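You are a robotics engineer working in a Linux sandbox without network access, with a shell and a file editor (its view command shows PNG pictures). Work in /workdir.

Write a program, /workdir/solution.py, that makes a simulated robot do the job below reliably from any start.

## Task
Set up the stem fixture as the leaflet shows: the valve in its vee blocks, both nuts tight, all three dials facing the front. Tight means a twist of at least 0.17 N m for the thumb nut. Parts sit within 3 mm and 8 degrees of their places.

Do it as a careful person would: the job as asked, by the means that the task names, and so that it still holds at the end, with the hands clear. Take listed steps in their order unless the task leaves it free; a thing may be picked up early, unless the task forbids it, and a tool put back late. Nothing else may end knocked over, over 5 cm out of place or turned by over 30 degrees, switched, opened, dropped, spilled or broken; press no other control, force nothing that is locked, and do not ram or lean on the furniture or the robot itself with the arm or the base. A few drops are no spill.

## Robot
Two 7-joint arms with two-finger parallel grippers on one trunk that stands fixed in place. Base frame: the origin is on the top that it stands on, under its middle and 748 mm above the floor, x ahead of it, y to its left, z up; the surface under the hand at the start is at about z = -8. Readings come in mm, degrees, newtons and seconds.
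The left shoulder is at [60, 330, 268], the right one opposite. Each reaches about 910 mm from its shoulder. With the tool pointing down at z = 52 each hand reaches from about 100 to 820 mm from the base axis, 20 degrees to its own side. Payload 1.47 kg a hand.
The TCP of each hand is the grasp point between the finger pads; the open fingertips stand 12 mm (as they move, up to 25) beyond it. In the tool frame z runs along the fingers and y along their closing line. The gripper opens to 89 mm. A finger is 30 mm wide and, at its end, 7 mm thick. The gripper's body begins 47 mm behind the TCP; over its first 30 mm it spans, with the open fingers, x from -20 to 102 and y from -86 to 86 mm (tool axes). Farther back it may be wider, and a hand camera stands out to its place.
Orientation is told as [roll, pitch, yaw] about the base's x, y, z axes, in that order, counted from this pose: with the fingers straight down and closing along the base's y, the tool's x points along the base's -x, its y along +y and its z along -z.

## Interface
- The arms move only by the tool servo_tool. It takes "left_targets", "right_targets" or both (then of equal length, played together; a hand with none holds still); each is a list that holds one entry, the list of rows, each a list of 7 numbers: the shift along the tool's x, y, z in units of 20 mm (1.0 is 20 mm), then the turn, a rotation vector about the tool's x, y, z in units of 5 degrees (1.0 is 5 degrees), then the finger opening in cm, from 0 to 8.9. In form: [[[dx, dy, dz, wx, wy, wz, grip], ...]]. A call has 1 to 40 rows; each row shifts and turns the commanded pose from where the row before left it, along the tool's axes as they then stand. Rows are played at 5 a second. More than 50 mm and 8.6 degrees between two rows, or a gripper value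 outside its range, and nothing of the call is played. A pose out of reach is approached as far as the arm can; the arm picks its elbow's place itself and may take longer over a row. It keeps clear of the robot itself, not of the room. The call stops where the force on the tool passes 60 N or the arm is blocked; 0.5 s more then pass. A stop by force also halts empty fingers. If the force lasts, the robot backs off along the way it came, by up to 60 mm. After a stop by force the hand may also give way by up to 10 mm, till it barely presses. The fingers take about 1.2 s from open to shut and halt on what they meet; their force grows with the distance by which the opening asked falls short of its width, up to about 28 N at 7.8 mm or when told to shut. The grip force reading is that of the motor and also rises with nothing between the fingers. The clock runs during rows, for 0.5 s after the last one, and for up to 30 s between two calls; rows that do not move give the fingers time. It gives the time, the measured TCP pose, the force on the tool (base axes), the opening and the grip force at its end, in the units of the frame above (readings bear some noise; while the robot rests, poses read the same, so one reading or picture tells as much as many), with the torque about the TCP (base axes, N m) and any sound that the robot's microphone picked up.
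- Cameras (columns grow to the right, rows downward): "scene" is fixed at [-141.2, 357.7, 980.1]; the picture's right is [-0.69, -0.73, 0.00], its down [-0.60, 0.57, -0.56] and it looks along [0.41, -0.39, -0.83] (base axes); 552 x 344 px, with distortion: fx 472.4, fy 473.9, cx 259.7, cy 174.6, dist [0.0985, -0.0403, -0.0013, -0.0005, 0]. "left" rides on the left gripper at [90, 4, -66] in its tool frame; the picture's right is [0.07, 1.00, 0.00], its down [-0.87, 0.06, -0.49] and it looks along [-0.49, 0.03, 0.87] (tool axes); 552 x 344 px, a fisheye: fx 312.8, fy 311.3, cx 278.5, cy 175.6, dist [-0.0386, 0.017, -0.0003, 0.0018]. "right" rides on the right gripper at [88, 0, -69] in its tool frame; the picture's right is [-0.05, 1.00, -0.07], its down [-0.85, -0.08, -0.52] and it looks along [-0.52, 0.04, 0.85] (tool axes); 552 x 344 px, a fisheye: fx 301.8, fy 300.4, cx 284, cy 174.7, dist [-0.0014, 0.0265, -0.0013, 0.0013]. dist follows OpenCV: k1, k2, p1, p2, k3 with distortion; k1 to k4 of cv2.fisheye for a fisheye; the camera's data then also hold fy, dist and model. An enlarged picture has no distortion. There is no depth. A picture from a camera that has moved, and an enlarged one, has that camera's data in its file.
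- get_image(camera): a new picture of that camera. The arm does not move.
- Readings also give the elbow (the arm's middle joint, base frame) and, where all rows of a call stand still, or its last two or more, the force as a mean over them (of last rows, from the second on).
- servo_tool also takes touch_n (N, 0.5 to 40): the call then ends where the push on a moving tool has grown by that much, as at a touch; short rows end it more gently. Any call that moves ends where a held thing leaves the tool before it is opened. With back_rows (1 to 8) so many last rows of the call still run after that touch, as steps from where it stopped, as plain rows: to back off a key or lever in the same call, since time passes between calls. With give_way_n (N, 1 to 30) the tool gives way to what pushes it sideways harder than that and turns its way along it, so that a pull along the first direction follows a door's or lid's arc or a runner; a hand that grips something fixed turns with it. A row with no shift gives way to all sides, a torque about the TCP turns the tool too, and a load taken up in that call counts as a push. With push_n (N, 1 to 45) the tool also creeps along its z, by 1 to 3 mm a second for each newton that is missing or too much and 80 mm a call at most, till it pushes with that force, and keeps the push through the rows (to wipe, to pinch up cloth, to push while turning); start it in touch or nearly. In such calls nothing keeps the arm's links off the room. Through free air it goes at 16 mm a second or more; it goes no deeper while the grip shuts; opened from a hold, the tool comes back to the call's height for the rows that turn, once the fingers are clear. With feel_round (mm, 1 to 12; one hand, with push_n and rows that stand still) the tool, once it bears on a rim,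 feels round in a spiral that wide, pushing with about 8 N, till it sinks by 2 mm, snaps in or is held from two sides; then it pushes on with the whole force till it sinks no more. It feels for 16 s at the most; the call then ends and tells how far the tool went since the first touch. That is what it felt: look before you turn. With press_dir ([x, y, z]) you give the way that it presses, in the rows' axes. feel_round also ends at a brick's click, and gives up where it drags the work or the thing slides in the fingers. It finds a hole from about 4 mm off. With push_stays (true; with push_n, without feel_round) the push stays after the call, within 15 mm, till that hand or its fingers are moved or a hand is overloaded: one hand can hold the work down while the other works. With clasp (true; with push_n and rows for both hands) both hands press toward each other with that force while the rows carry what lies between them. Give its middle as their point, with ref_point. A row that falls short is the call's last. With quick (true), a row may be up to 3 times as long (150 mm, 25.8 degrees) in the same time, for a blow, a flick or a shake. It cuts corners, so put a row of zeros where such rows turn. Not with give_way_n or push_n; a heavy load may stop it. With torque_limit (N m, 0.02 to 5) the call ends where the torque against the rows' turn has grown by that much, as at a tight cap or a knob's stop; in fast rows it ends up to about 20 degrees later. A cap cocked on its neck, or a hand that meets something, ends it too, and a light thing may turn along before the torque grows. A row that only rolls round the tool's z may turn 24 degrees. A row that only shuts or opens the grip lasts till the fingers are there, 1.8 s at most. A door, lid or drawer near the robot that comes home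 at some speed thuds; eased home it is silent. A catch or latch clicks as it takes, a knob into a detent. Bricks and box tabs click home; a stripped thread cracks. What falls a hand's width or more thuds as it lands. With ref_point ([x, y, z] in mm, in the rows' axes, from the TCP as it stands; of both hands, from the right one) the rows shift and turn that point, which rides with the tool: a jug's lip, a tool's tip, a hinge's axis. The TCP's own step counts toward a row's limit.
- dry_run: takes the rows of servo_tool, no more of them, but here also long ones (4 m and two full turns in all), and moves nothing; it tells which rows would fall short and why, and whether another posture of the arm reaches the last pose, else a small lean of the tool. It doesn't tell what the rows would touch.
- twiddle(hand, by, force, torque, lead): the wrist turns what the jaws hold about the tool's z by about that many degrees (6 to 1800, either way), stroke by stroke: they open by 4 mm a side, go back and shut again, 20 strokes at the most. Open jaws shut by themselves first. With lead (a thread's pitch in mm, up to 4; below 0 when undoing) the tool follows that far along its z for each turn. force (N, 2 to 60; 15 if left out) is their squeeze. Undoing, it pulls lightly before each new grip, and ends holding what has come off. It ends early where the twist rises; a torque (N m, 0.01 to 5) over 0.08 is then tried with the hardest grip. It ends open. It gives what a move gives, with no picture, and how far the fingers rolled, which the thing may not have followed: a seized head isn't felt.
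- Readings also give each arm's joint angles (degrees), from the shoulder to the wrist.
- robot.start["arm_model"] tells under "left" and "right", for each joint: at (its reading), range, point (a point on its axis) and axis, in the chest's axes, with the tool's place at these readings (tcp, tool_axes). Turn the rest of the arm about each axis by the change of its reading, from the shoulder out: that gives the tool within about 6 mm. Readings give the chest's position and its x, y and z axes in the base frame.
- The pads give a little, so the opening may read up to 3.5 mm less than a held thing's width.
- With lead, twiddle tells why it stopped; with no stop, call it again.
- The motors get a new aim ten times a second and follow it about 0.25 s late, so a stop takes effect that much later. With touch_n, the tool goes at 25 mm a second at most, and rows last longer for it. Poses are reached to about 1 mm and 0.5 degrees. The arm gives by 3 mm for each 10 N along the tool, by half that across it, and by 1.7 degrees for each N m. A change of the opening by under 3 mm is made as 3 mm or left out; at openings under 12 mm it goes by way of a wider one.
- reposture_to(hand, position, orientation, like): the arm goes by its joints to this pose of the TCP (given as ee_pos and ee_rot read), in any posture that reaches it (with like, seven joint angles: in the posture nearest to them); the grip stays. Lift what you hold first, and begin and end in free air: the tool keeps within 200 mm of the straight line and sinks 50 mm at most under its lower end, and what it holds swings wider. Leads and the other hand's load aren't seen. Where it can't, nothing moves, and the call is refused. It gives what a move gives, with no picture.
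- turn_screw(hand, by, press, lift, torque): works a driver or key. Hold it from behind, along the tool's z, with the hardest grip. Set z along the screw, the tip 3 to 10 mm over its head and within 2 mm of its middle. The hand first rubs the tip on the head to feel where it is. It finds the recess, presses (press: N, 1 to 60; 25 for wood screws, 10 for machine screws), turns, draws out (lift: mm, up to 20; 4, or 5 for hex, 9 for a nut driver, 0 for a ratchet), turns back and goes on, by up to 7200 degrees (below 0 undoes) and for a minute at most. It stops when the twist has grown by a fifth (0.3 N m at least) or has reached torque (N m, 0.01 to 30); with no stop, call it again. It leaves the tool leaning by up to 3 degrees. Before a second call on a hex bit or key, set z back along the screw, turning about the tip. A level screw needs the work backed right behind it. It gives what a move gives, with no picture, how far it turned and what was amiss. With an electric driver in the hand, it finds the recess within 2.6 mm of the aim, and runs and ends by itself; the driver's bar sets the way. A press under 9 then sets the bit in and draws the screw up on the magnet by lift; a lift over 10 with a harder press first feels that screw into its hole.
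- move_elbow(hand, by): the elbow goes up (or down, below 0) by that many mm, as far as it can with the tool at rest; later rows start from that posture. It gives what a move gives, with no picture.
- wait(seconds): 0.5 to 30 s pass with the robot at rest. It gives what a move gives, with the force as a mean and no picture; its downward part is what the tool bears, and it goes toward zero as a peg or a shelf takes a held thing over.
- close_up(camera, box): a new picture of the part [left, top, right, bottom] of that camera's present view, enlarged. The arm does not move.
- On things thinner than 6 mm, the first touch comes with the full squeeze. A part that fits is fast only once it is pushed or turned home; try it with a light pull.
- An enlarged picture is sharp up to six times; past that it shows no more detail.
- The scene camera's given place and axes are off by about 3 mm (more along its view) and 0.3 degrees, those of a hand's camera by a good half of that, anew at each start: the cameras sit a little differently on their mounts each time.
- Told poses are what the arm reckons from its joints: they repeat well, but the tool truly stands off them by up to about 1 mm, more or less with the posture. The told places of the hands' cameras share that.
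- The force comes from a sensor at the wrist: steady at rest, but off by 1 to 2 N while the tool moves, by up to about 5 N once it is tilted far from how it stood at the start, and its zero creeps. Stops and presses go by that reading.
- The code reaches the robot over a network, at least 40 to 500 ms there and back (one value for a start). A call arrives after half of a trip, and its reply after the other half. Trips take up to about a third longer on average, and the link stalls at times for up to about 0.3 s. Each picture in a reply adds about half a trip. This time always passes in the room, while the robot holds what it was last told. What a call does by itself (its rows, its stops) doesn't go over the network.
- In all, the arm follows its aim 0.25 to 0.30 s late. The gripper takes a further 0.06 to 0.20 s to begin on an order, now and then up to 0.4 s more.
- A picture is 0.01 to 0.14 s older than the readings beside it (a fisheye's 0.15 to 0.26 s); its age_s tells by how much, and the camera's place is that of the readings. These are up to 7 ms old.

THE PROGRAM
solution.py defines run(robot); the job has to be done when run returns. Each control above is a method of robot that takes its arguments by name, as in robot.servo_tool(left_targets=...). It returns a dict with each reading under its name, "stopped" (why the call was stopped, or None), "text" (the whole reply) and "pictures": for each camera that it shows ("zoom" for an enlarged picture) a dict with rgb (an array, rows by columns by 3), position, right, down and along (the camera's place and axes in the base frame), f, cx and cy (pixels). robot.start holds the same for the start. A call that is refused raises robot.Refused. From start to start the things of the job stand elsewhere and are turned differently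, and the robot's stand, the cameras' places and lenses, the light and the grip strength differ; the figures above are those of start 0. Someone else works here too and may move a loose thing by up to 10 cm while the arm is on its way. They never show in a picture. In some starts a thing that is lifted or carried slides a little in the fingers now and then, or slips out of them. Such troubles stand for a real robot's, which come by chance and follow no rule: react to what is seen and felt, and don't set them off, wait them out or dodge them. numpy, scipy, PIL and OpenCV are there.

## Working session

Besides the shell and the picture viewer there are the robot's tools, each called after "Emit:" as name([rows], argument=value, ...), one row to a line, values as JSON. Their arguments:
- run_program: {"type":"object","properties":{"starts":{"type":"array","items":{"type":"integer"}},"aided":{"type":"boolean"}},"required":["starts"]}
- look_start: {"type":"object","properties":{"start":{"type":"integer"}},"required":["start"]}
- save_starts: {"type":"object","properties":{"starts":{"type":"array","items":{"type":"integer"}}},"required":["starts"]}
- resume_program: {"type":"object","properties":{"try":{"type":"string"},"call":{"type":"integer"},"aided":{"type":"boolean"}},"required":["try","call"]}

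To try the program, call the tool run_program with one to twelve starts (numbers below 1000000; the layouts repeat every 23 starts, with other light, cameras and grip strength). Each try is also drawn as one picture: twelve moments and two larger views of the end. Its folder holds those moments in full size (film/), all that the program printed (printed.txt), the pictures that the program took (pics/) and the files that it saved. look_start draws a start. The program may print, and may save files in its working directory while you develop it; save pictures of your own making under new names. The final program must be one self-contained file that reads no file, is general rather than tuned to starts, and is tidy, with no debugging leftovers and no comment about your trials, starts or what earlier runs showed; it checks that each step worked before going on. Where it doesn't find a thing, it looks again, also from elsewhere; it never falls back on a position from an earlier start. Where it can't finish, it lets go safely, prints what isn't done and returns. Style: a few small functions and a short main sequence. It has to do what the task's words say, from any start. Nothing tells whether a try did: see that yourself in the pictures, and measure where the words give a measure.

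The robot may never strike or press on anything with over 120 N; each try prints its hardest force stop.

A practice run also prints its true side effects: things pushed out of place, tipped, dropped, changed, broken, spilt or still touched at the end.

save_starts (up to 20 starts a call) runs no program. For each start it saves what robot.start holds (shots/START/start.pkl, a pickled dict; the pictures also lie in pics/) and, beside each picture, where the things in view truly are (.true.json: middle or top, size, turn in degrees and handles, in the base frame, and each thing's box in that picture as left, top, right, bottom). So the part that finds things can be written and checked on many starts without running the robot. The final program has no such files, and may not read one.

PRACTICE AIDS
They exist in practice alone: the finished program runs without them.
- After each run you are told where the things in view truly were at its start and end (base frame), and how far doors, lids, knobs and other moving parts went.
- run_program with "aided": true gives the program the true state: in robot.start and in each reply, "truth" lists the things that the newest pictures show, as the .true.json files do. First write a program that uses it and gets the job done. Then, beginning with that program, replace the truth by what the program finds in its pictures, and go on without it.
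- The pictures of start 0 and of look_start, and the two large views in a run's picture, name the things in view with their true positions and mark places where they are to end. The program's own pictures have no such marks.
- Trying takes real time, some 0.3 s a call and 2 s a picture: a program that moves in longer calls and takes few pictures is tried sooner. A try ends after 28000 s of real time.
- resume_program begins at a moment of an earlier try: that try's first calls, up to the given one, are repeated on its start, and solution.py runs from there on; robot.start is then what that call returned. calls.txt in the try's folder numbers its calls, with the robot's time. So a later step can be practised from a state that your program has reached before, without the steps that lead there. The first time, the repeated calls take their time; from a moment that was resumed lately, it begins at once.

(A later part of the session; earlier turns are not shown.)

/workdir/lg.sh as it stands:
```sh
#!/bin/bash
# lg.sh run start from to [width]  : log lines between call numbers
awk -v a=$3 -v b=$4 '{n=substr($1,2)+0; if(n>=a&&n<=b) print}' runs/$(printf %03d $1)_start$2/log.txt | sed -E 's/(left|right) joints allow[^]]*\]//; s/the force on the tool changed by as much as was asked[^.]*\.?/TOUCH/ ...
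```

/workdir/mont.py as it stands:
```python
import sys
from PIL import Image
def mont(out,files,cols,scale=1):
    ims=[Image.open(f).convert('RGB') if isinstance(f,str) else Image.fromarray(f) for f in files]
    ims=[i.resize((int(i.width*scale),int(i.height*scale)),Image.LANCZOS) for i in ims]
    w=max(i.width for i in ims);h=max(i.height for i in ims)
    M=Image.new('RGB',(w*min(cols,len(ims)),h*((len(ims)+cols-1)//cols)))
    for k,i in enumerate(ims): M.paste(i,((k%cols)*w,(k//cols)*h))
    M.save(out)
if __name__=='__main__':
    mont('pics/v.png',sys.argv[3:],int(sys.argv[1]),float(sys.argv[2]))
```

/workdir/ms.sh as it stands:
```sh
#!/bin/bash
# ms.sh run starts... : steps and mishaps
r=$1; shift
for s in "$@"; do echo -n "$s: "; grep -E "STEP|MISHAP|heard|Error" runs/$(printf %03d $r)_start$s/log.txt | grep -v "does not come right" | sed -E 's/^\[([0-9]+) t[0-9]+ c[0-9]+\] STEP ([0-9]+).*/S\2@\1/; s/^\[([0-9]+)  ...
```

Emit:
run_program(starts=[11,12,13,14,15,16,17,18,19,20,21,22], aided=true)

```text
start 11: the program ran to its end; ended at 13 s after 6 calls; force stops 0; side effects: none; picture: runs/018_start11/film.png
truly, at the start (base frame, mm): vee block middle [485.0, -132.0, 13.0], turned -24.0 degrees; end stop middle [243.0, -145.0, 16.0], turned 146.0 degrees; spacer pillar middle [476.0, 58.0, 22.0], turned -149.0 degrees; vee block middle [350.0, -47.0, 13.0], turned 5.0 degrees; end stop middle [357.0, -103.0, 16.0], turned -13.0 degrees; spacer pillar middle [570.0, 30.0, 22.0], turned 145.0 degrees; gauge bridge middle [289.0, 150.0, 3.0], turned -17.0 degrees; setting valve middle [885.0, -76.0, 24.0], turned -17.0 degrees; gauge bush middle [711.0, 40.0, 6.0], turned -160.0 degrees; dial gauge middle [654.0, -123.0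, 10.0], turned -31.0 degrees; gauge bush middle [870.0, -208.0, 6.0], turned -74.0 degrees; dial gauge middle [885.0, 143.0, 6.0], turned 155.0 degrees; gauge bush middle [696.0, -148.0, 6.0], turned -3.0 degrees; dial gauge middle [649.0, 93.0, 6.0], turned -178.0 degrees; thumb nut middle [293.0, 41.0, 4.0], turned -145.0 degrees; thumb nut middle [219.0, -47.0, 4.0], turned 7.0 degrees
truly, at the end (base frame, mm): vee block middle [485.0, -132.0, 13.0], turned -24.0 degrees; end stop middle [243.0, -145.0, 16.0], turned 146.0 degrees; spacer pillar middle [476.0, 58.0, 22.0], turned -149.0 degrees; vee block middle [350.0, -47.0, 13.0], turned 5.0 degrees; end stop middle [357.0, -103.0, 16.0], turned -13.0 degrees; spacer pillar middle [570.0, 30.0, 22.0], turned 145.0 degrees; gauge bridge middle [289.0, 150.0, 3.0], turned -17.0 degrees; setting valve middle [885.0, -76.0, 24.0], turned -17.0 degrees; gauge bush middle [711.0, 40.0, 6.0], turned -160.0 degrees; dial gauge middle [654.0, -123.0, 10.0], turned -31.0 degrees; gauge bush middle [870.0, -208.0, 6.0], turned -74.0 degrees; dial gauge middle [885.0, 143.0, 6.0], turned 155.0 degrees; gauge bush middle [696.0, -148.0, 6.0], turned -3.0 degrees; dial gauge middle [649.0, 93.0, 6.0], turned -178.0 degrees; thumb nut middle [293.0, 41.0, 4.0], turned -145.0 degrees; thumb nut middle [219.0, -47.0, 4.0], turned 7.0 degrees
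Not done: vee block, vee block, end stop, end stop, valve, pillar, pillar, bridge, nut, nut, bush, bush, bush, dial, dial, dial (stopped in row 16 (left hand): the arm was blocked (forearm on something outside); the commanded pose is now the measured one).
cpu 0 wall 8 pics 0 MB 117

start 12: the program ran to its end; ended at 1903 s after 1062 calls; force stops 0; side effects: none; picture: runs/018_start12/film.png
truly, at the start (base frame, mm): vee block middle [208.0, -44.0, 9.0], turned -102.0 degrees; end stop middle [218.0, 53.0, 12.0], turned 5.0 degrees; spacer pillar middle [641.0, -56.0, 18.0], turned 154.0 degrees; vee block middle [357.0, 0.0, 9.0], turned -77.0 degrees; end stop middle [480.0, -271.0, 12.0], turned -139.0 degrees; spacer pillar middle [347.0, -86.0, 18.0], turned -7.0 degrees; gauge bridge middle [446.0, 99.0, -1.0], turned -79.0 degrees; setting valve middle [125.0, -553.0, 21.0], turned -105.0 degrees; gauge bush middle [387.0, -481.0, 3.0], turned 148.0 degrees; dial gauge middle [356.0, -190.0, 21.0], turned -168.0 degrees; gauge bush middle [383.0, -297.0, 3.0], turned 101.0 degrees; dial gauge middle [192.0, -442.0, 7.0], turned 170.0 degrees; gauge bush middle [345.0, -730.0, 3.0], turned -134.0 degrees; dial gauge middle [218.0, -501.0, 10.0], turned 33.0 degrees; thumb nut middle [317.0, 157.0, 1.0], turned -121.0 degrees; thumb nut middle [374.0, 80.0, 1.0], turned -84.0 degrees
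truly, at the end (base frame, mm): vee block middle [314.0, -181.0, 28.0], turned -95.0 degrees; end stop middle [318.0, -145.0, 31.0], turned -14.0 degrees; spacer pillar middle [301.0, -327.0, 37.0], turned -48.0 degrees; vee block middle [307.0, -266.0, 28.0], turned -95.0 degrees; end stop middle [305.0, -291.0, 31.0], turned -113.0 degrees; spacer pillar middle [320.0, -120.0, 37.0], turned -28.0 degrees; gauge bridge middle [310.0, -224.0, 68.0], turned -95.0 degrees; setting valve middle [311.0, -217.0, 40.0], turned -7.0 degrees; gauge bush middle [307.0, -267.0, 72.0], turned -172.0 degrees; dial gauge middle [314.0, -181.0, 87.0], turned -95.0 degrees; gauge bush middle [314.0, -181.0, 72.0], turned 128.0 degrees; dial gauge middle [307.0, -266.0, 87.0], turned -94.0 degrees; gauge bush middle [311.0, -224.0, 72.0], turned -4.0 degrees; dial gauge middle [360.0, 20.0, 2.0], turned 150.0 degrees; thumb nut middle [302.0, -328.0, 80.0], turned 151.0 degrees; thumb nut middle [320.0, -120.0, 80.0], turned -113.0 degrees
Not done: dial (it does not come right).
cpu 211 wall 1888 pics 189 MB 238

start 13: the program ran to its end; ended at 1949 s after 815 calls; force stops 0; side effects: none; picture: runs/018_start13/film.png
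truly, at the start (base frame, mm): vee block middle [229.0, 361.0, 9.0], turned -83.0 degrees; end stop middle [440.0, 205.0, 12.0], turned -1.0 degrees; spacer pillar middle [592.0, 421.0, 19.0], turned -82.0 degrees; vee block middle [404.0, 368.0, 9.0], turned -129.0 degrees; end stop middle [538.0, 465.0, 12.0], turned -129.0 degrees; spacer pillar middle [473.0, 283.0, 19.0], turned -36.0 degrees; gauge bridge middle [102.0, 507.0, -1.0], turned 92.0 degrees; setting valve middle [283.0, -95.0, 21.0], turned -149.0 degrees; gauge bush middle [468.0, 169.0, 3.0], turned 43.0 degrees; dial gauge middle [200.0, -109.0, 4.0], turned 73.0 degrees; gauge bush middle [187.0, 188.0, 3.0], turned 58.0 degrees; dial gauge middle [465.0, 24.0, 2.0], turned 49.0 degrees; gauge bush middle [418.0, -84.0, 10.0], turned 40.0 degrees; dial gauge middle [311.0, -217.0, 10.0], turned 105.0 degrees; thumb nut middle [427.0, 483.0, 0.0], turned -105.0 degrees; thumb nut middle [319.0, 552.0, 0.0], turned -120.0 degrees
truly, at the end (base frame, mm): vee block middle [310.0, 161.0, 28.0], turned -95.0 degrees; end stop middle [320.0, 284.0, 31.0], turned -61.0 degrees; spacer pillar middle [305.0, 98.0, 37.0], turned 127.0 degrees; vee block middle [317.0, 248.0, 28.0], turned 85.0 degrees; end stop middle [308.0, 136.0, 31.0], turned 122.0 degrees; spacer pillar middle [321.0, 310.0, 37.0], turned -100.0 degrees; gauge bridge middle [313.0, 205.0, 68.0], turned -95.0 degrees; setting valve middle [314.0, 209.0, 40.0], turned -64.0 degrees; gauge bush middle [317.0, 248.0, 73.0], turned 52.0 degrees; dial gauge middle [316.0, 248.0, 88.0], turned -94.0 degrees; gauge bush middle [313.0, 205.0, 73.0], turned 82.0 degrees; dial gauge middle [310.0, 161.0, 88.0], turned -95.0 degrees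; gauge bush middle [310.0, 161.0, 73.0], turned 36.0 degrees; dial gauge middle [313.0, 205.0, 88.0], turned -95.0 degrees; thumb nut middle [305.0, 99.0, 81.0], turned 179.0 degrees; thumb nut middle [322.0, 310.0, 81.0], turned -180.0 degrees
cpu 150 wall 1902 pics 160 MB 241

start 14: the program ran to its end; ended at 2116 s after 868 calls; force stops 0; side effects: sf gauge0 is still touched; picture: runs/018_start14/film.png
truly, at the start (base frame, mm): vee block middle [308.0, 537.0, 13.0], turned -77.0 degrees; end stop middle [383.0, 244.0, 15.0], turned -75.0 degrees; spacer pillar middle [266.0, 393.0, 22.0], turned -95.0 degrees; vee block middle [374.0, 447.0, 13.0], turned -47.0 degrees; end stop middle [150.0, 485.0, 15.0], turned -63.0 degrees; spacer pillar middle [160.0, 293.0, 22.0], turned 129.0 degrees; gauge bridge middle [474.0, 695.0, 2.0], turned 89.0 degrees; setting valve middle [190.0, -94.0, 24.0], turned -69.0 degrees; gauge bush middle [454.0, 169.0, 6.0], turned 29.0 degrees; dial gauge middle [308.0, 74.0, 5.0], turned 25.0 degrees; gauge bush middle [406.0, 58.0, 6.0], turned 85.0 degrees; dial gauge middle [246.0, 167.0, 14.0], turned -65.0 degrees; gauge bush middle [484.0, 108.0, 6.0], turned 153.0 degrees; dial gauge middle [472.0, -1.0, 10.0], turned -162.0 degrees; thumb nut middle [262.0, 490.0, 4.0], turned -71.0 degrees; thumb nut middle [354.0, 573.0, 4.0], turned -43.0 degrees
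truly, at the end (base frame, mm): vee block middle [312.0, 200.0, 31.0], turned 93.0 degrees; end stop middle [305.0, 324.0, 34.0], turned -160.0 degrees; spacer pillar middle [305.0, 349.0, 41.0], turned 117.0 degrees; vee block middle [307.0, 287.0, 31.0], turned -87.0 degrees; end stop middle [313.0, 175.0, 34.0], turned 153.0 degrees; spacer pillar middle [315.0, 137.0, 41.0], turned 102.0 degrees; gauge bridge middle [310.0, 243.0, 71.0], turned -87.0 degrees; setting valve middle [309.0, 251.0, 44.0], turned 3.0 degrees; gauge bush middle [308.0, 286.0, 76.0], turned 24.0 degrees; dial gauge middle [239.0, 116.0, 42.0], turned 103.0 degrees; gauge bush middle [312.0, 199.0, 76.0], turned 91.0 degrees; dial gauge middle [311.0, 199.0, 91.0], turned -87.0 degrees; gauge bush middle [310.0, 243.0, 76.0], turned 106.0 degrees; dial gauge middle [308.0, 287.0, 91.0], turned -86.0 degrees; thumb nut middle [304.0, 349.0, 84.0], turned 92.0 degrees; thumb nut middle [315.0, 138.0, 84.0], turned 81.0 degrees
CUT too many mishaps
cpu 268 wall 2125 pics 209 MB 222

start 15: the program ran to its end; ended at 1634 s after 758 calls; force stops 0; side effects: none; picture: runs/018_start15/film.png
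truly, at the start (base frame, mm): vee block middle [240.0, 297.0, 6.0], turned -73.0 degrees; end stop middle [429.0, 212.0, 9.0], turned 13.0 degrees; spacer pillar middle [357.0, 176.0, 15.0], turned 70.0 degrees; vee block middle [304.0, 327.0, 6.0], turned -100.0 degrees; end stop middle [433.0, 325.0, 9.0], turned -149.0 degrees; spacer pillar middle [464.0, 35.0, 15.0], turned -150.0 degrees; gauge bridge middle [417.0, 402.0, -4.0], turned 176.0 degrees; setting valve middle [268.0, -167.0, 17.0], turned -104.0 degrees; gauge bush middle [477.0, -297.0, -1.0], turned 111.0 degrees; dial gauge middle [203.0, 114.0, -1.0], turned -138.0 degrees; gauge bush middle [223.0, 233.0, -1.0], turned 12.0 degrees; dial gauge middle [298.0, -40.0, -1.0], turned 72.0 degrees; gauge bush middle [366.0, -290.0, -1.0], turned -98.0 degrees; dial gauge middle [456.0, 105.0, -1.0], turned 134.0 degrees; thumb nut middle [166.0, 488.0, -3.0], turned -112.0 degrees; thumb nut middle [301.0, 466.0, -3.0], turned 106.0 degrees
truly, at the end (base frame, mm): vee block middle [288.0, 98.0, 25.0], turned -92.0 degrees; end stop middle [287.0, 73.0, 27.0], turned -64.0 degrees; spacer pillar middle [286.0, 36.0, 33.0], turned 9.0 degrees; vee block middle [291.0, 183.0, 25.0], turned 88.0 degrees; end stop middle [292.0, 219.0, 27.0], turned 119.0 degrees; spacer pillar middle [293.0, 245.0, 33.0], turned 147.0 degrees; gauge bridge middle [289.0, 141.0, 64.0], turned 88.0 degrees; setting valve middle [290.0, 146.0, 36.0], turned -92.0 degrees; gauge bush middle [288.0, 99.0, 68.0], turned 168.0 degrees; dial gauge middle [287.0, 99.0, 83.0], turned -92.0 degrees; gauge bush middle [289.0, 141.0, 68.0], turned 99.0 degrees; dial gauge middle [290.0, 184.0, 83.0], turned -92.0 degrees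; gauge bush middle [290.0, 184.0, 68.0], turned -29.0 degrees; dial gauge middle [289.0, 141.0, 83.0], turned -92.0 degrees; thumb nut middle [286.0, 37.0, 76.0], turned -94.0 degrees; thumb nut middle [292.0, 245.0, 76.0], turned -170.0 degrees
cpu 124 wall 1514 pics 122 MB 240

start 16: the program ran to its end; ended at 1735 s after 767 calls; force stops 0; side effects: none; picture: runs/018_start16/film.png
truly, at the start (base frame, mm): vee block middle [272.0, 375.0, 12.0], turned -59.0 degrees; end stop middle [372.0, 288.0, 15.0], turned -29.0 degrees; spacer pillar middle [325.0, 371.0, 22.0], turned 48.0 degrees; vee block middle [286.0, 670.0, 12.0], turned 143.0 degrees; end stop middle [370.0, 220.0, 15.0], turned 179.0 degrees; spacer pillar middle [464.0, 307.0, 22.0], turned -51.0 degrees; gauge bridge middle [394.0, 443.0, 1.0], turned -94.0 degrees; setting valve middle [247.0, -83.0, 24.0], turned 175.0 degrees; gauge bush middle [536.0, -139.0, 5.0], turned -118.0 degrees; dial gauge middle [435.0, 58.0, 5.0], turned -21.0 degrees; gauge bush middle [598.0, -89.0, 5.0], turned -121.0 degrees; dial gauge middle [512.0, 91.0, 5.0], turned -128.0 degrees; gauge bush middle [350.0, -236.0, 5.0], turned -28.0 degrees; dial gauge middle [166.0, 87.0, 5.0], turned -39.0 degrees; thumb nut middle [170.0, 582.0, 3.0], turned -114.0 degrees; thumb nut middle [275.0, 548.0, 3.0], turned -123.0 degrees
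truly, at the end (base frame, mm): vee block middle [302.0, 164.0, 32.0], turned -91.0 degrees; end stop middle [304.0, 293.0, 35.0], turned -122.0 degrees; spacer pillar middle [305.0, 321.0, 42.0], turned 78.0 degrees; vee block middle [303.0, 255.0, 32.0], turned 89.0 degrees; end stop middle [301.0, 137.0, 35.0], turned 88.0 degrees; spacer pillar middle [301.0, 97.0, 42.0], turned -81.0 degrees; gauge bridge middle [303.0, 209.0, 74.0], turned 89.0 degrees; setting valve middle [302.0, 215.0, 45.0], turned -82.0 degrees; gauge bush middle [301.0, 163.0, 79.0], turned -84.0 degrees; dial gauge middle [301.0, 163.0, 95.0], turned -91.0 degrees; gauge bush middle [302.0, 209.0, 79.0], turned -84.0 degrees; dial gauge middle [303.0, 255.0, 95.0], turned -91.0 degrees; gauge bush middle [304.0, 254.0, 79.0], turned 17.0 degrees; dial gauge middle [302.0, 209.0, 95.0], turned -91.0 degrees; thumb nut middle [304.0, 321.0, 88.0], turned -139.0 degrees; thumb nut middle [300.0, 98.0, 88.0], turned -160.0 degrees
cpu 145 wall 1706 pics 140 MB 256

start 17: the program ran to its end; ended at 1647 s after 746 calls; force stops 0; side effects: none; picture: runs/018_start17/film.png
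truly, at the start (base frame, mm): vee block middle [238.0, 187.0, 11.0], turned -43.0 degrees; end stop middle [155.0, 435.0, 14.0], turned -36.0 degrees; spacer pillar middle [166.0, 125.0, 20.0], turned 48.0 degrees; vee block middle [330.0, 213.0, 11.0], turned -92.0 degrees; end stop middle [195.0, -64.0, 14.0], turned -85.0 degrees; spacer pillar middle [153.0, 45.0, 20.0], turned -1.0 degrees; gauge bridge middle [437.0, 273.0, 0.0], turned -82.0 degrees; setting valve middle [330.0, -214.0, 23.0], turned -111.0 degrees; gauge bush middle [370.0, -200.0, 12.0], turned 97.0 degrees; dial gauge middle [172.0, -147.0, 4.0], turned -43.0 degrees; gauge bush middle [480.0, -52.0, 4.0], turned 45.0 degrees; dial gauge middle [369.0, -330.0, 9.0], turned -62.0 degrees; gauge bush middle [443.0, -396.0, 4.0], turned -16.0 degrees; dial gauge middle [231.0, -44.0, 4.0], turned 62.0 degrees; thumb nut middle [269.0, 437.0, 2.0], turned -78.0 degrees; thumb nut middle [411.0, 459.0, 2.0], turned -59.0 degrees
truly, at the end (base frame, mm): vee block middle [317.0, 5.0, 30.0], turned -86.0 degrees; end stop middle [319.0, -19.0, 32.0], turned -160.0 degrees; spacer pillar middle [322.0, -58.0, 39.0], turned 22.0 degrees; vee block middle [310.0, 91.0, 30.0], turned -86.0 degrees; end stop middle [308.0, 128.0, 32.0], turned -101.0 degrees; spacer pillar middle [306.0, 153.0, 39.0], turned 33.0 degrees; gauge bridge middle [315.0, 48.0, 70.0], turned -86.0 degrees; setting valve middle [313.0, 53.0, 42.0], turned -90.0 degrees; gauge bush middle [318.0, 5.0, 74.0], turned 156.0 degrees; dial gauge middle [318.0, 6.0, 89.0], turned -86.0 degrees; gauge bush middle [315.0, 48.0, 74.0], turned 42.0 degrees; dial gauge middle [311.0, 92.0, 89.0], turned -86.0 degrees; gauge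 bush middle [311.0, 92.0, 74.0], turned 64.0 degrees; dial gauge middle [315.0, 48.0, 89.0], turned -86.0 degrees; thumb nut middle [322.0, -57.0, 82.0], turned 51.0 degrees; thumb nut middle [306.0, 154.0, 82.0], turned 128.0 degrees
cpu 114 wall 1606 pics 122 MB 254

start 18: the program ran to its end; ended at 1375 s after 668 calls; force stops 0; side effects: none; picture: runs/018_start18/film.png
truly, at the start (base frame, mm): vee block middle [140.0, -36.0, 11.0], turned 168.0 degrees; end stop middle [247.0, -159.0, 14.0], turned -85.0 degrees; spacer pillar middle [474.0, -105.0, 20.0], turned -141.0 degrees; vee block middle [263.0, -2.0, 11.0], turned -115.0 degrees; end stop middle [330.0, 278.0, 14.0], turned -47.0 degrees; spacer pillar middle [162.0, -87.0, 20.0], turned 92.0 degrees; gauge bridge middle [449.0, 44.0, 1.0], turned 90.0 degrees; setting valve middle [264.0, -475.0, 23.0], turned -114.0 degrees; gauge bush middle [345.0, -544.0, 12.0], turned 42.0 degrees; dial gauge middle [437.0, -268.0, 9.0], turned 69.0 degrees; gauge bush middle [291.0, -518.0, 12.0], turned 27.0 degrees; dial gauge middle [191.0, -431.0, 4.0], turned -55.0 degrees; gauge bush middle [390.0, -635.0, 5.0], turned -132.0 degrees; dial gauge middle [340.0, -377.0, 11.0], turned -163.0 degrees; thumb nut middle [318.0, 135.0, 2.0], turned -112.0 degrees; thumb nut middle [221.0, 243.0, 2.0], turned -82.0 degrees
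truly, at the end (base frame, mm): vee block middle [309.0, -121.0, 30.0], turned 89.0 degrees; end stop middle [307.0, -231.0, 33.0], turned 154.0 degrees; spacer pillar middle [310.0, -60.0, 39.0], turned -111.0 degrees; vee block middle [307.0, -207.0, 30.0], turned -91.0 degrees; end stop middle [310.0, -86.0, 33.0], turned -108.0 degrees; spacer pillar middle [307.0, -268.0, 39.0], turned 105.0 degrees; gauge bridge middle [308.0, -164.0, 69.0], turned 89.0 degrees; setting valve middle [308.0, -159.0, 42.0], turned -110.0 degrees; gauge bush middle [310.0, -121.0, 74.0], turned 114.0 degrees; dial gauge middle [309.0, -121.0, 88.0], turned -90.0 degrees; gauge bush middle [308.0, -164.0, 74.0], turned 123.0 degrees; dial gauge middle [307.0, -206.0, 88.0], turned -90.0 degrees; gauge bush middle [308.0, -207.0, 74.0], turned -43.0 degrees; dial gauge middle [308.0, -164.0, 88.0], turned -91.0 degrees; thumb nut middle [310.0, -60.0, 82.0], turned 79.0 degrees; thumb nut middle [307.0, -268.0, 82.0], turned -156.0 degrees
cpu 106 wall 1329 pics 119 MB 198

start 19: the program ran to its end; ended at 485 s after 281 calls; force stops 9, the hardest at 99 N; side effects: none; picture: runs/018_start19/film.png
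truly, at the start (base frame, mm): vee block middle [269.0, 354.0, 15.0], turned -98.0 degrees; end stop middle [410.0, 457.0, 18.0], turned -147.0 degrees; spacer pillar middle [254.0, 265.0, 25.0], turned 51.0 degrees; vee block middle [474.0, 306.0, 15.0], turned -104.0 degrees; end stop middle [407.0, 382.0, 18.0], turned 90.0 degrees; spacer pillar middle [690.0, 505.0, 25.0], turned 35.0 degrees; gauge bridge middle [449.0, 131.0, 5.0], turned -148.0 degrees; setting valve middle [83.0, -68.0, 28.0], turned -154.0 degrees; gauge bush middle [315.0, -69.0, 8.0], turned -125.0 degrees; dial gauge middle [326.0, 15.0, 8.0], turned 3.0 degrees; gauge bush middle [362.0, 9.0, 8.0], turned -52.0 degrees; dial gauge middle [156.0, 70.0, 8.0], turned -100.0 degrees; gauge bush middle [309.0, -254.0, 8.0], turned 174.0 degrees; dial gauge middle [86.0, 123.0, 8.0], turned -126.0 degrees; thumb nut middle [548.0, 316.0, 6.0], turned -162.0 degrees; thumb nut middle [643.0, 396.0, 6.0], turned -168.0 degrees
truly, at the end (base frame, mm): vee block middle [269.0, 354.0, 15.0], turned -98.0 degrees; end stop middle [410.0, 457.0, 18.0], turned -147.0 degrees; spacer pillar middle [254.0, 265.0, 25.0], turned 51.0 degrees; vee block middle [330.0, 187.0, 35.0], turned -131.0 degrees; end stop middle [407.0, 382.0, 18.0], turned 90.0 degrees; spacer pillar middle [690.0, 505.0, 25.0], turned 35.0 degrees; gauge bridge middle [449.0, 131.0, 5.0], turned -148.0 degrees; setting valve middle [83.0, -68.0, 28.0], turned -154.0 degrees; gauge bush middle [315.0, -69.0, 8.0], turned -125.0 degrees; dial gauge middle [326.0, 15.0, 8.0], turned 3.0 degrees; gauge bush middle [362.0, 9.0, 8.0], turned -52.0 degrees; dial gauge middle [156.0, 70.0, 8.0], turned -100.0 degrees; gauge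 bush middle [309.0, -254.0, 8.0], turned 174.0 degrees; dial gauge middle [86.0, 123.0, 8.0], turned -126.0 degrees; thumb nut middle [548.0, 316.0, 6.0], turned -162.0 degrees; thumb nut middle [643.0, 396.0, 6.0], turned -168.0 degrees
CUT too many mishaps
cpu 95 wall 552 pics 81 MB 196

start 20: the program ran to its end; ended at 1206 s after 635 calls; force stops 0; side effects: none; picture: runs/018_start20/film.png
truly, at the start (base frame, mm): vee block middle [283.0, 373.0, 6.0], turned -95.0 degrees; end stop middle [164.0, 316.0, 9.0], turned 108.0 degrees; spacer pillar middle [366.0, 353.0, 16.0], turned -31.0 degrees; vee block middle [474.0, 360.0, 6.0], turned -85.0 degrees; end stop middle [275.0, 410.0, 9.0], turned 119.0 degrees; spacer pillar middle [119.0, 450.0, 16.0], turned -45.0 degrees; gauge bridge middle [517.0, 553.0, -4.0], turned 91.0 degrees; setting valve middle [183.0, -116.0, 18.0], turned -122.0 degrees; gauge bush middle [396.0, 186.0, 0.0], turned -153.0 degrees; dial gauge middle [501.0, -265.0, -1.0], turned 108.0 degrees; gauge bush middle [542.0, 197.0, 0.0], turned 91.0 degrees; dial gauge middle [170.0, 129.0, -1.0], turned 11.0 degrees; gauge bush middle [402.0, 137.0, 0.0], turned 90.0 degrees; dial gauge middle [248.0, 34.0, -1.0], turned 25.0 degrees; thumb nut middle [451.0, 481.0, -3.0], turned -57.0 degrees; thumb nut middle [411.0, 538.0, -3.0], turned -89.0 degrees
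truly, at the end (base frame, mm): vee block middle [332.0, 161.0, 26.0], turned 89.0 degrees; end stop middle [148.0, 324.0, 0.0], turned 70.0 degrees; spacer pillar middle [366.0, 353.0, 16.0], turned -31.0 degrees; vee block middle [334.0, 249.0, 26.0], turned -91.0 degrees; end stop middle [335.0, 286.0, 28.0], turned 30.0 degrees; spacer pillar middle [119.0, 450.0, 16.0], turned -45.0 degrees; gauge bridge middle [517.0, 553.0, -4.0], turned 91.0 degrees; setting valve middle [183.0, -116.0, 18.0], turned -122.0 degrees; gauge bush middle [396.0, 186.0, 0.0], turned -153.0 degrees; dial gauge middle [501.0, -265.0, -1.0], turned 108.0 degrees; gauge bush middle [542.0, 197.0, 0.0], turned 91.0 degrees; dial gauge middle [170.0, 129.0, -1.0], turned 11.0 degrees; gauge bush middle [402.0, 137.0, 0.0], turned 90.0 degrees; dial gauge middle [248.0, 34.0, -1.0], turned 25.0 degrees; thumb nut middle [451.0, 481.0, -3.0], turned -57.0 degrees; thumb nut middle [411.0, 538.0, -3.0], turned -89.0 degrees
CUT too many mishaps
cpu 158 wall 1063 pics 158 MB 249

start 21: the program ran to its end; ended at 1578 s after 758 calls; force stops 0; side effects: none; picture: runs/018_start21/film.png
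truly, at the start (base frame, mm): vee block middle [266.0, 134.0, 11.0], turned -141.0 degrees; end stop middle [409.0, 69.0, 14.0], turned 42.0 degrees; spacer pillar middle [364.0, 182.0, 21.0], turned 101.0 degrees; vee block middle [452.0, -31.0, 11.0], turned -148.0 degrees; end stop middle [190.0, -80.0, 14.0], turned -53.0 degrees; spacer pillar middle [316.0, 64.0, 21.0], turned 169.0 degrees; gauge bridge middle [615.0, 149.0, 1.0], turned 127.0 degrees; setting valve middle [250.0, -444.0, 23.0], turned -113.0 degrees; gauge bush middle [421.0, -155.0, 5.0], turned -140.0 degrees; dial gauge middle [290.0, -63.0, 28.0], turned -122.0 degrees; gauge bush middle [224.0, -170.0, 5.0], turned -44.0 degrees; dial gauge middle [310.0, -409.0, 13.0], turned 138.0 degrees; gauge bush middle [308.0, -249.0, 5.0], turned -7.0 degrees; dial gauge middle [412.0, -639.0, 4.0], turned -87.0 degrees; thumb nut middle [413.0, 210.0, 2.0], turned -60.0 degrees; thumb nut middle [410.0, 311.0, 2.0], turned 68.0 degrees
truly, at the end (base frame, mm): vee block middle [327.0, -59.0, 31.0], turned 87.0 degrees; end stop middle [322.0, -173.0, 33.0], turned 85.0 degrees; spacer pillar middle [320.0, -211.0, 40.0], turned 95.0 degrees; vee block middle [323.0, -147.0, 31.0], turned -93.0 degrees; end stop middle [329.0, -23.0, 33.0], turned -41.0 degrees; spacer pillar middle [330.0, 4.0, 40.0], turned 166.0 degrees; gauge bridge middle [325.0, -103.0, 71.0], turned 87.0 degrees; setting valve middle [325.0, -98.0, 43.0], turned -3.0 degrees; gauge bush middle [328.0, -59.0, 76.0], turned -139.0 degrees; dial gauge middle [327.0, -59.0, 91.0], turned -93.0 degrees; gauge bush middle [323.0, -148.0, 76.0], turned -47.0 degrees; dial gauge middle [322.0, -148.0, 91.0], turned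 -93.0 degrees; gauge bush middle [325.0, -103.0, 76.0], turned 135.0 degrees; dial gauge middle [325.0, -103.0, 91.0], turned -93.0 degrees; thumb nut middle [330.0, 4.0, 84.0], turned 50.0 degrees; thumb nut middle [320.0, -211.0, 84.0], turned -35.0 degrees
cpu 117 wall 1550 pics 132 MB 237

start 22: the program ran to its end; ended at 2223 s after 1216 calls; force stops 0; side effects: none; picture: runs/018_start22/film.png
truly, at the start (base frame, mm): vee block middle [367.0, 111.0, 9.0], turned 90.0 degrees; end stop middle [392.0, -67.0, 12.0], turned -92.0 degrees; spacer pillar middle [65.0, -41.0, 18.0], turned -18.0 degrees; vee block middle [263.0, 16.0, 9.0], turned -129.0 degrees; end stop middle [198.0, 200.0, 12.0], turned 72.0 degrees; spacer pillar middle [395.0, -226.0, 18.0], turned 48.0 degrees; gauge bridge middle [424.0, 88.0, -1.0], turned -84.0 degrees; setting valve middle [312.0, -441.0, 21.0], turned -106.0 degrees; gauge bush middle [347.0, -464.0, 10.0], turned 151.0 degrees; dial gauge middle [423.0, -268.0, 2.0], turned -94.0 degrees; gauge bush middle [440.0, -598.0, 3.0], turned 107.0 degrees; dial gauge middle [436.0, -578.0, 2.0], turned 77.0 degrees; gauge bush middle [344.0, -408.0, 10.0], turned 94.0 degrees; dial gauge middle [215.0, -405.0, 7.0], turned -111.0 degrees; thumb nut middle [160.0, 234.0, 0.0], turned -62.0 degrees; thumb nut middle [327.0, 267.0, 0.0], turned 69.0 degrees
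truly, at the end (base frame, mm): vee block middle [319.0, -215.0, 28.0], turned 93.0 degrees; end stop middle [313.0, -92.0, 31.0], turned -15.0 degrees; spacer pillar middle [65.0, -41.0, 18.0], turned -18.0 degrees; vee block middle [315.0, -129.0, 28.0], turned -87.0 degrees; end stop middle [320.0, -240.0, 31.0], turned 22.0 degrees; spacer pillar middle [312.0, -66.0, 37.0], turned 126.0 degrees; gauge bridge middle [427.0, 89.0, -1.0], turned -81.0 degrees; setting valve middle [317.0, -166.0, 40.0], turned -87.0 degrees; gauge bush middle [347.0, -464.0, 10.0], turned 151.0 degrees; dial gauge middle [423.0, -268.0, 2.0], turned -94.0 degrees; gauge bush middle [440.0, -598.0, 3.0], turned 107.0 degrees; dial gauge middle [436.0, -578.0, 2.0], turned 77.0 degrees; gauge bush middle [344.0, -408.0, 10.0], turned 94.0 degrees; dial gauge middle [215.0, -405.0, 7.0], turned -111.0 degrees; thumb nut middle [160.0, 234.0, 0.0], turned -62.0 degrees; thumb nut middle [327.0, 267.0, 0.0], turned 69.0 degrees
CUT too many mishaps
cpu 496 wall 2217 pics 410 MB 350
```

```bash
cd /workdir; ./ms.sh 18 11 12 13 14 15 16 17 18 19 20 21 22 | sed 's/stopped in row//g'; J=1 ./lg.sh 18 11 0 10 300; cat > fm.py <<'EOF'
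# fm.py width file... : montage of raw pictures
import sys,cv2
sys.path.insert(0,'/workdir')
from mont import mont
w=int(sys.argv[1]); ims=[cv2.imread(f)[...,::-1] for f in sys.argv[2:]]
mont('pics/v.png',[cv2.resize(i,(w,w*344//552),interpolation=cv2.INTER_AREA) for i in ims],min(len(ims),1680//w),1)
EOF
ls runs/018_start11/film | tail -4; python3 fm.py 552 shots/11/pics/000_scene.png $(ls runs/018_start11/film/*.png | tail -2)
```

```text
11: [2  16 (left hand): the arm was block] [4  9 (left hand): the arm was blocke] 
12: S0@144 S1@199 S2@222 S3@247 S4@271 S5@302 S6@327 [331 pillar is out of reach] S7@356 S8@379 S9@417 S10@460 S11@483 S12@506 S13@532 S14@588 S15@674 
13: S0@228 S1@251 S2@274 S3@297 S4@319 S5@349 S6@371 S7@395 S8@418 S9@458 S10@523 S11@549 S12@572 [584 fingers did not get hold of the bush] S13@606 S14@673 S15@725 
14: S0@167 [190 arm fell short] [193 arm fell short] S1@276 S2@299 S3@322 S4@345 [353 valve is not where it was] S5@413 S6@437 S7@461 S8@483 S9@521 S10@564 S11@587 S12@609 S13@632 S14@674 S15@734 [742 dial is not where it was] [765 arm fell short] [768 arm fell short] [820 fingers did not get hold of the dial] [842 fingers did not get hold of the dial] [865 arm fell short] [868 arm fell short] 
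15: S0@106 S1@130 S2@152 S3@175 S4@198 S5@230 S6@255 S7@278 S8@334 [340 nut is not where it was] S9@384 S10@426 S11@449 S12@472 S13@497 S14@582 S15@669 
16: S0@144 [152 vee block is not where it was] S1@180 S2@203 S3@225 S4@247 S5@277 S6@302 S7@325 S8@348 S9@388 [396 nut is not where it was] [404 nut is not where it was] S10@452 S11@478 S12@503 S13@526 S14@582 S15@672 
17: S0@113 S1@136 S2@160 S3@182 S4@204 S5@235 S6@258 S7@282 S8@304 S9@350 S10@400 S11@423 S12@446 S13@469 S14@522 S15@646 
18: S0@108 S1@135 S2@160 S3@188 S4@212 S5@242 S6@265 S7@287 S8@309 S9@347 S10@390 S11@413 S12@436 S13@459 S14@494 S15@530 [551  8 (right hand): the held thing le] [589 fingers did not get hold of the dial] [601 dial is not where it was] 
19: S0@148 [183 vee block does not go home] S1@254 [263  7 (left hand): the force on the t] [266  5 (right hand): the force on the ] [268  4 (right hand): the force on the ] [270  4 (left hand): the force on the t] [272  4 (left hand): the force on the t] [274  4 (left hand): the force on the t] [276  4 (left hand): the force on the t] [278  4 (left hand): the force on the t] [281  4 (left hand): the force on the t] 
20: S0@120 S1@144 S2@167 S3@211 [225  5 (left hand): the held thing lef] [476 end stop is out of reach] [499 fingers did not get hold of the end stop] [514 end stop is out of reach] [525 end stop is out of reach] [541 end stop cannot be gripped] [570 fingers did not get hold of the end stop] [592 end stop cannot be gripped] [624 fingers did not get hold of the end stop] [635 end stop cannot be gripped] 
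21: S0@145 S1@205 S2@229 S3@251 S4@273 S5@303 S6@327 S7@351 [366  4 (left hand): the held thing lef] [385  1 (left hand): the held thing lef] S8@413 <426 thud  > [426  13 (left hand): the held thing le] S9@473 [486  6 (right hand): the held thing le] S10@545 S11@568 S12@590 S13@613 S14@651 S15@703 
22: S0@196 S1@225 [238  6 (right hand): the held thing le] [263  8 (right hand): the held thing le] S2@299 S3@321 S4@346 S5@378 S6@400 [523 pillar is not where it was] [534 pillar is not where it was] [549 pillar is not where it was] [791 no pillar is to be found] [902 no pillar is to be found] [982 no pillar is to be found] [1108 no pillar is to be found] [1216 no pillar is to be found] 
[2] . l 16 [341.5 266.1 419.7] [-1 27 88] F [-0.3 -0.1 -0.1] w 88.8 J [24 -39 -21 122 14 92 -84] the left forearm leant on something, up to 27 N stops so far: 1 @16 the arm was blocked (forearm on something outside); the commanded pose is now the measured one
[2] MISHAP @16 the arm was blocked (forearm on something outside); the commanded pose is now the measured one
[4] . l 16 [331.4 424.2 387.2] [2 16 120] F [0.1 -0.2 0. ] w 88.8 J [8 -41 -25 124 -1 91 -72] the left forearm leant on something, up to 29 N stops so far: 2 @9 the arm was blocked (forearm on something outside); the commanded pose is now the measured one
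[4] MISHAP @9 the arm was blocked (forearm on something outside); the commanded pose is now the measured one
[6] . r 29 [158.4 -601.9 328.8] [0 0 -170] F [0. -0.1 0.1] w 88.8 J [-12 -52 -36 131 -27 94 -48] the left forearm leant on something, up to 10 N stops so far: 2
[6] err [-0.7 0.3 0.9]
08_13s.png
09_13s.png
10_13s.png
11_13s.png
```

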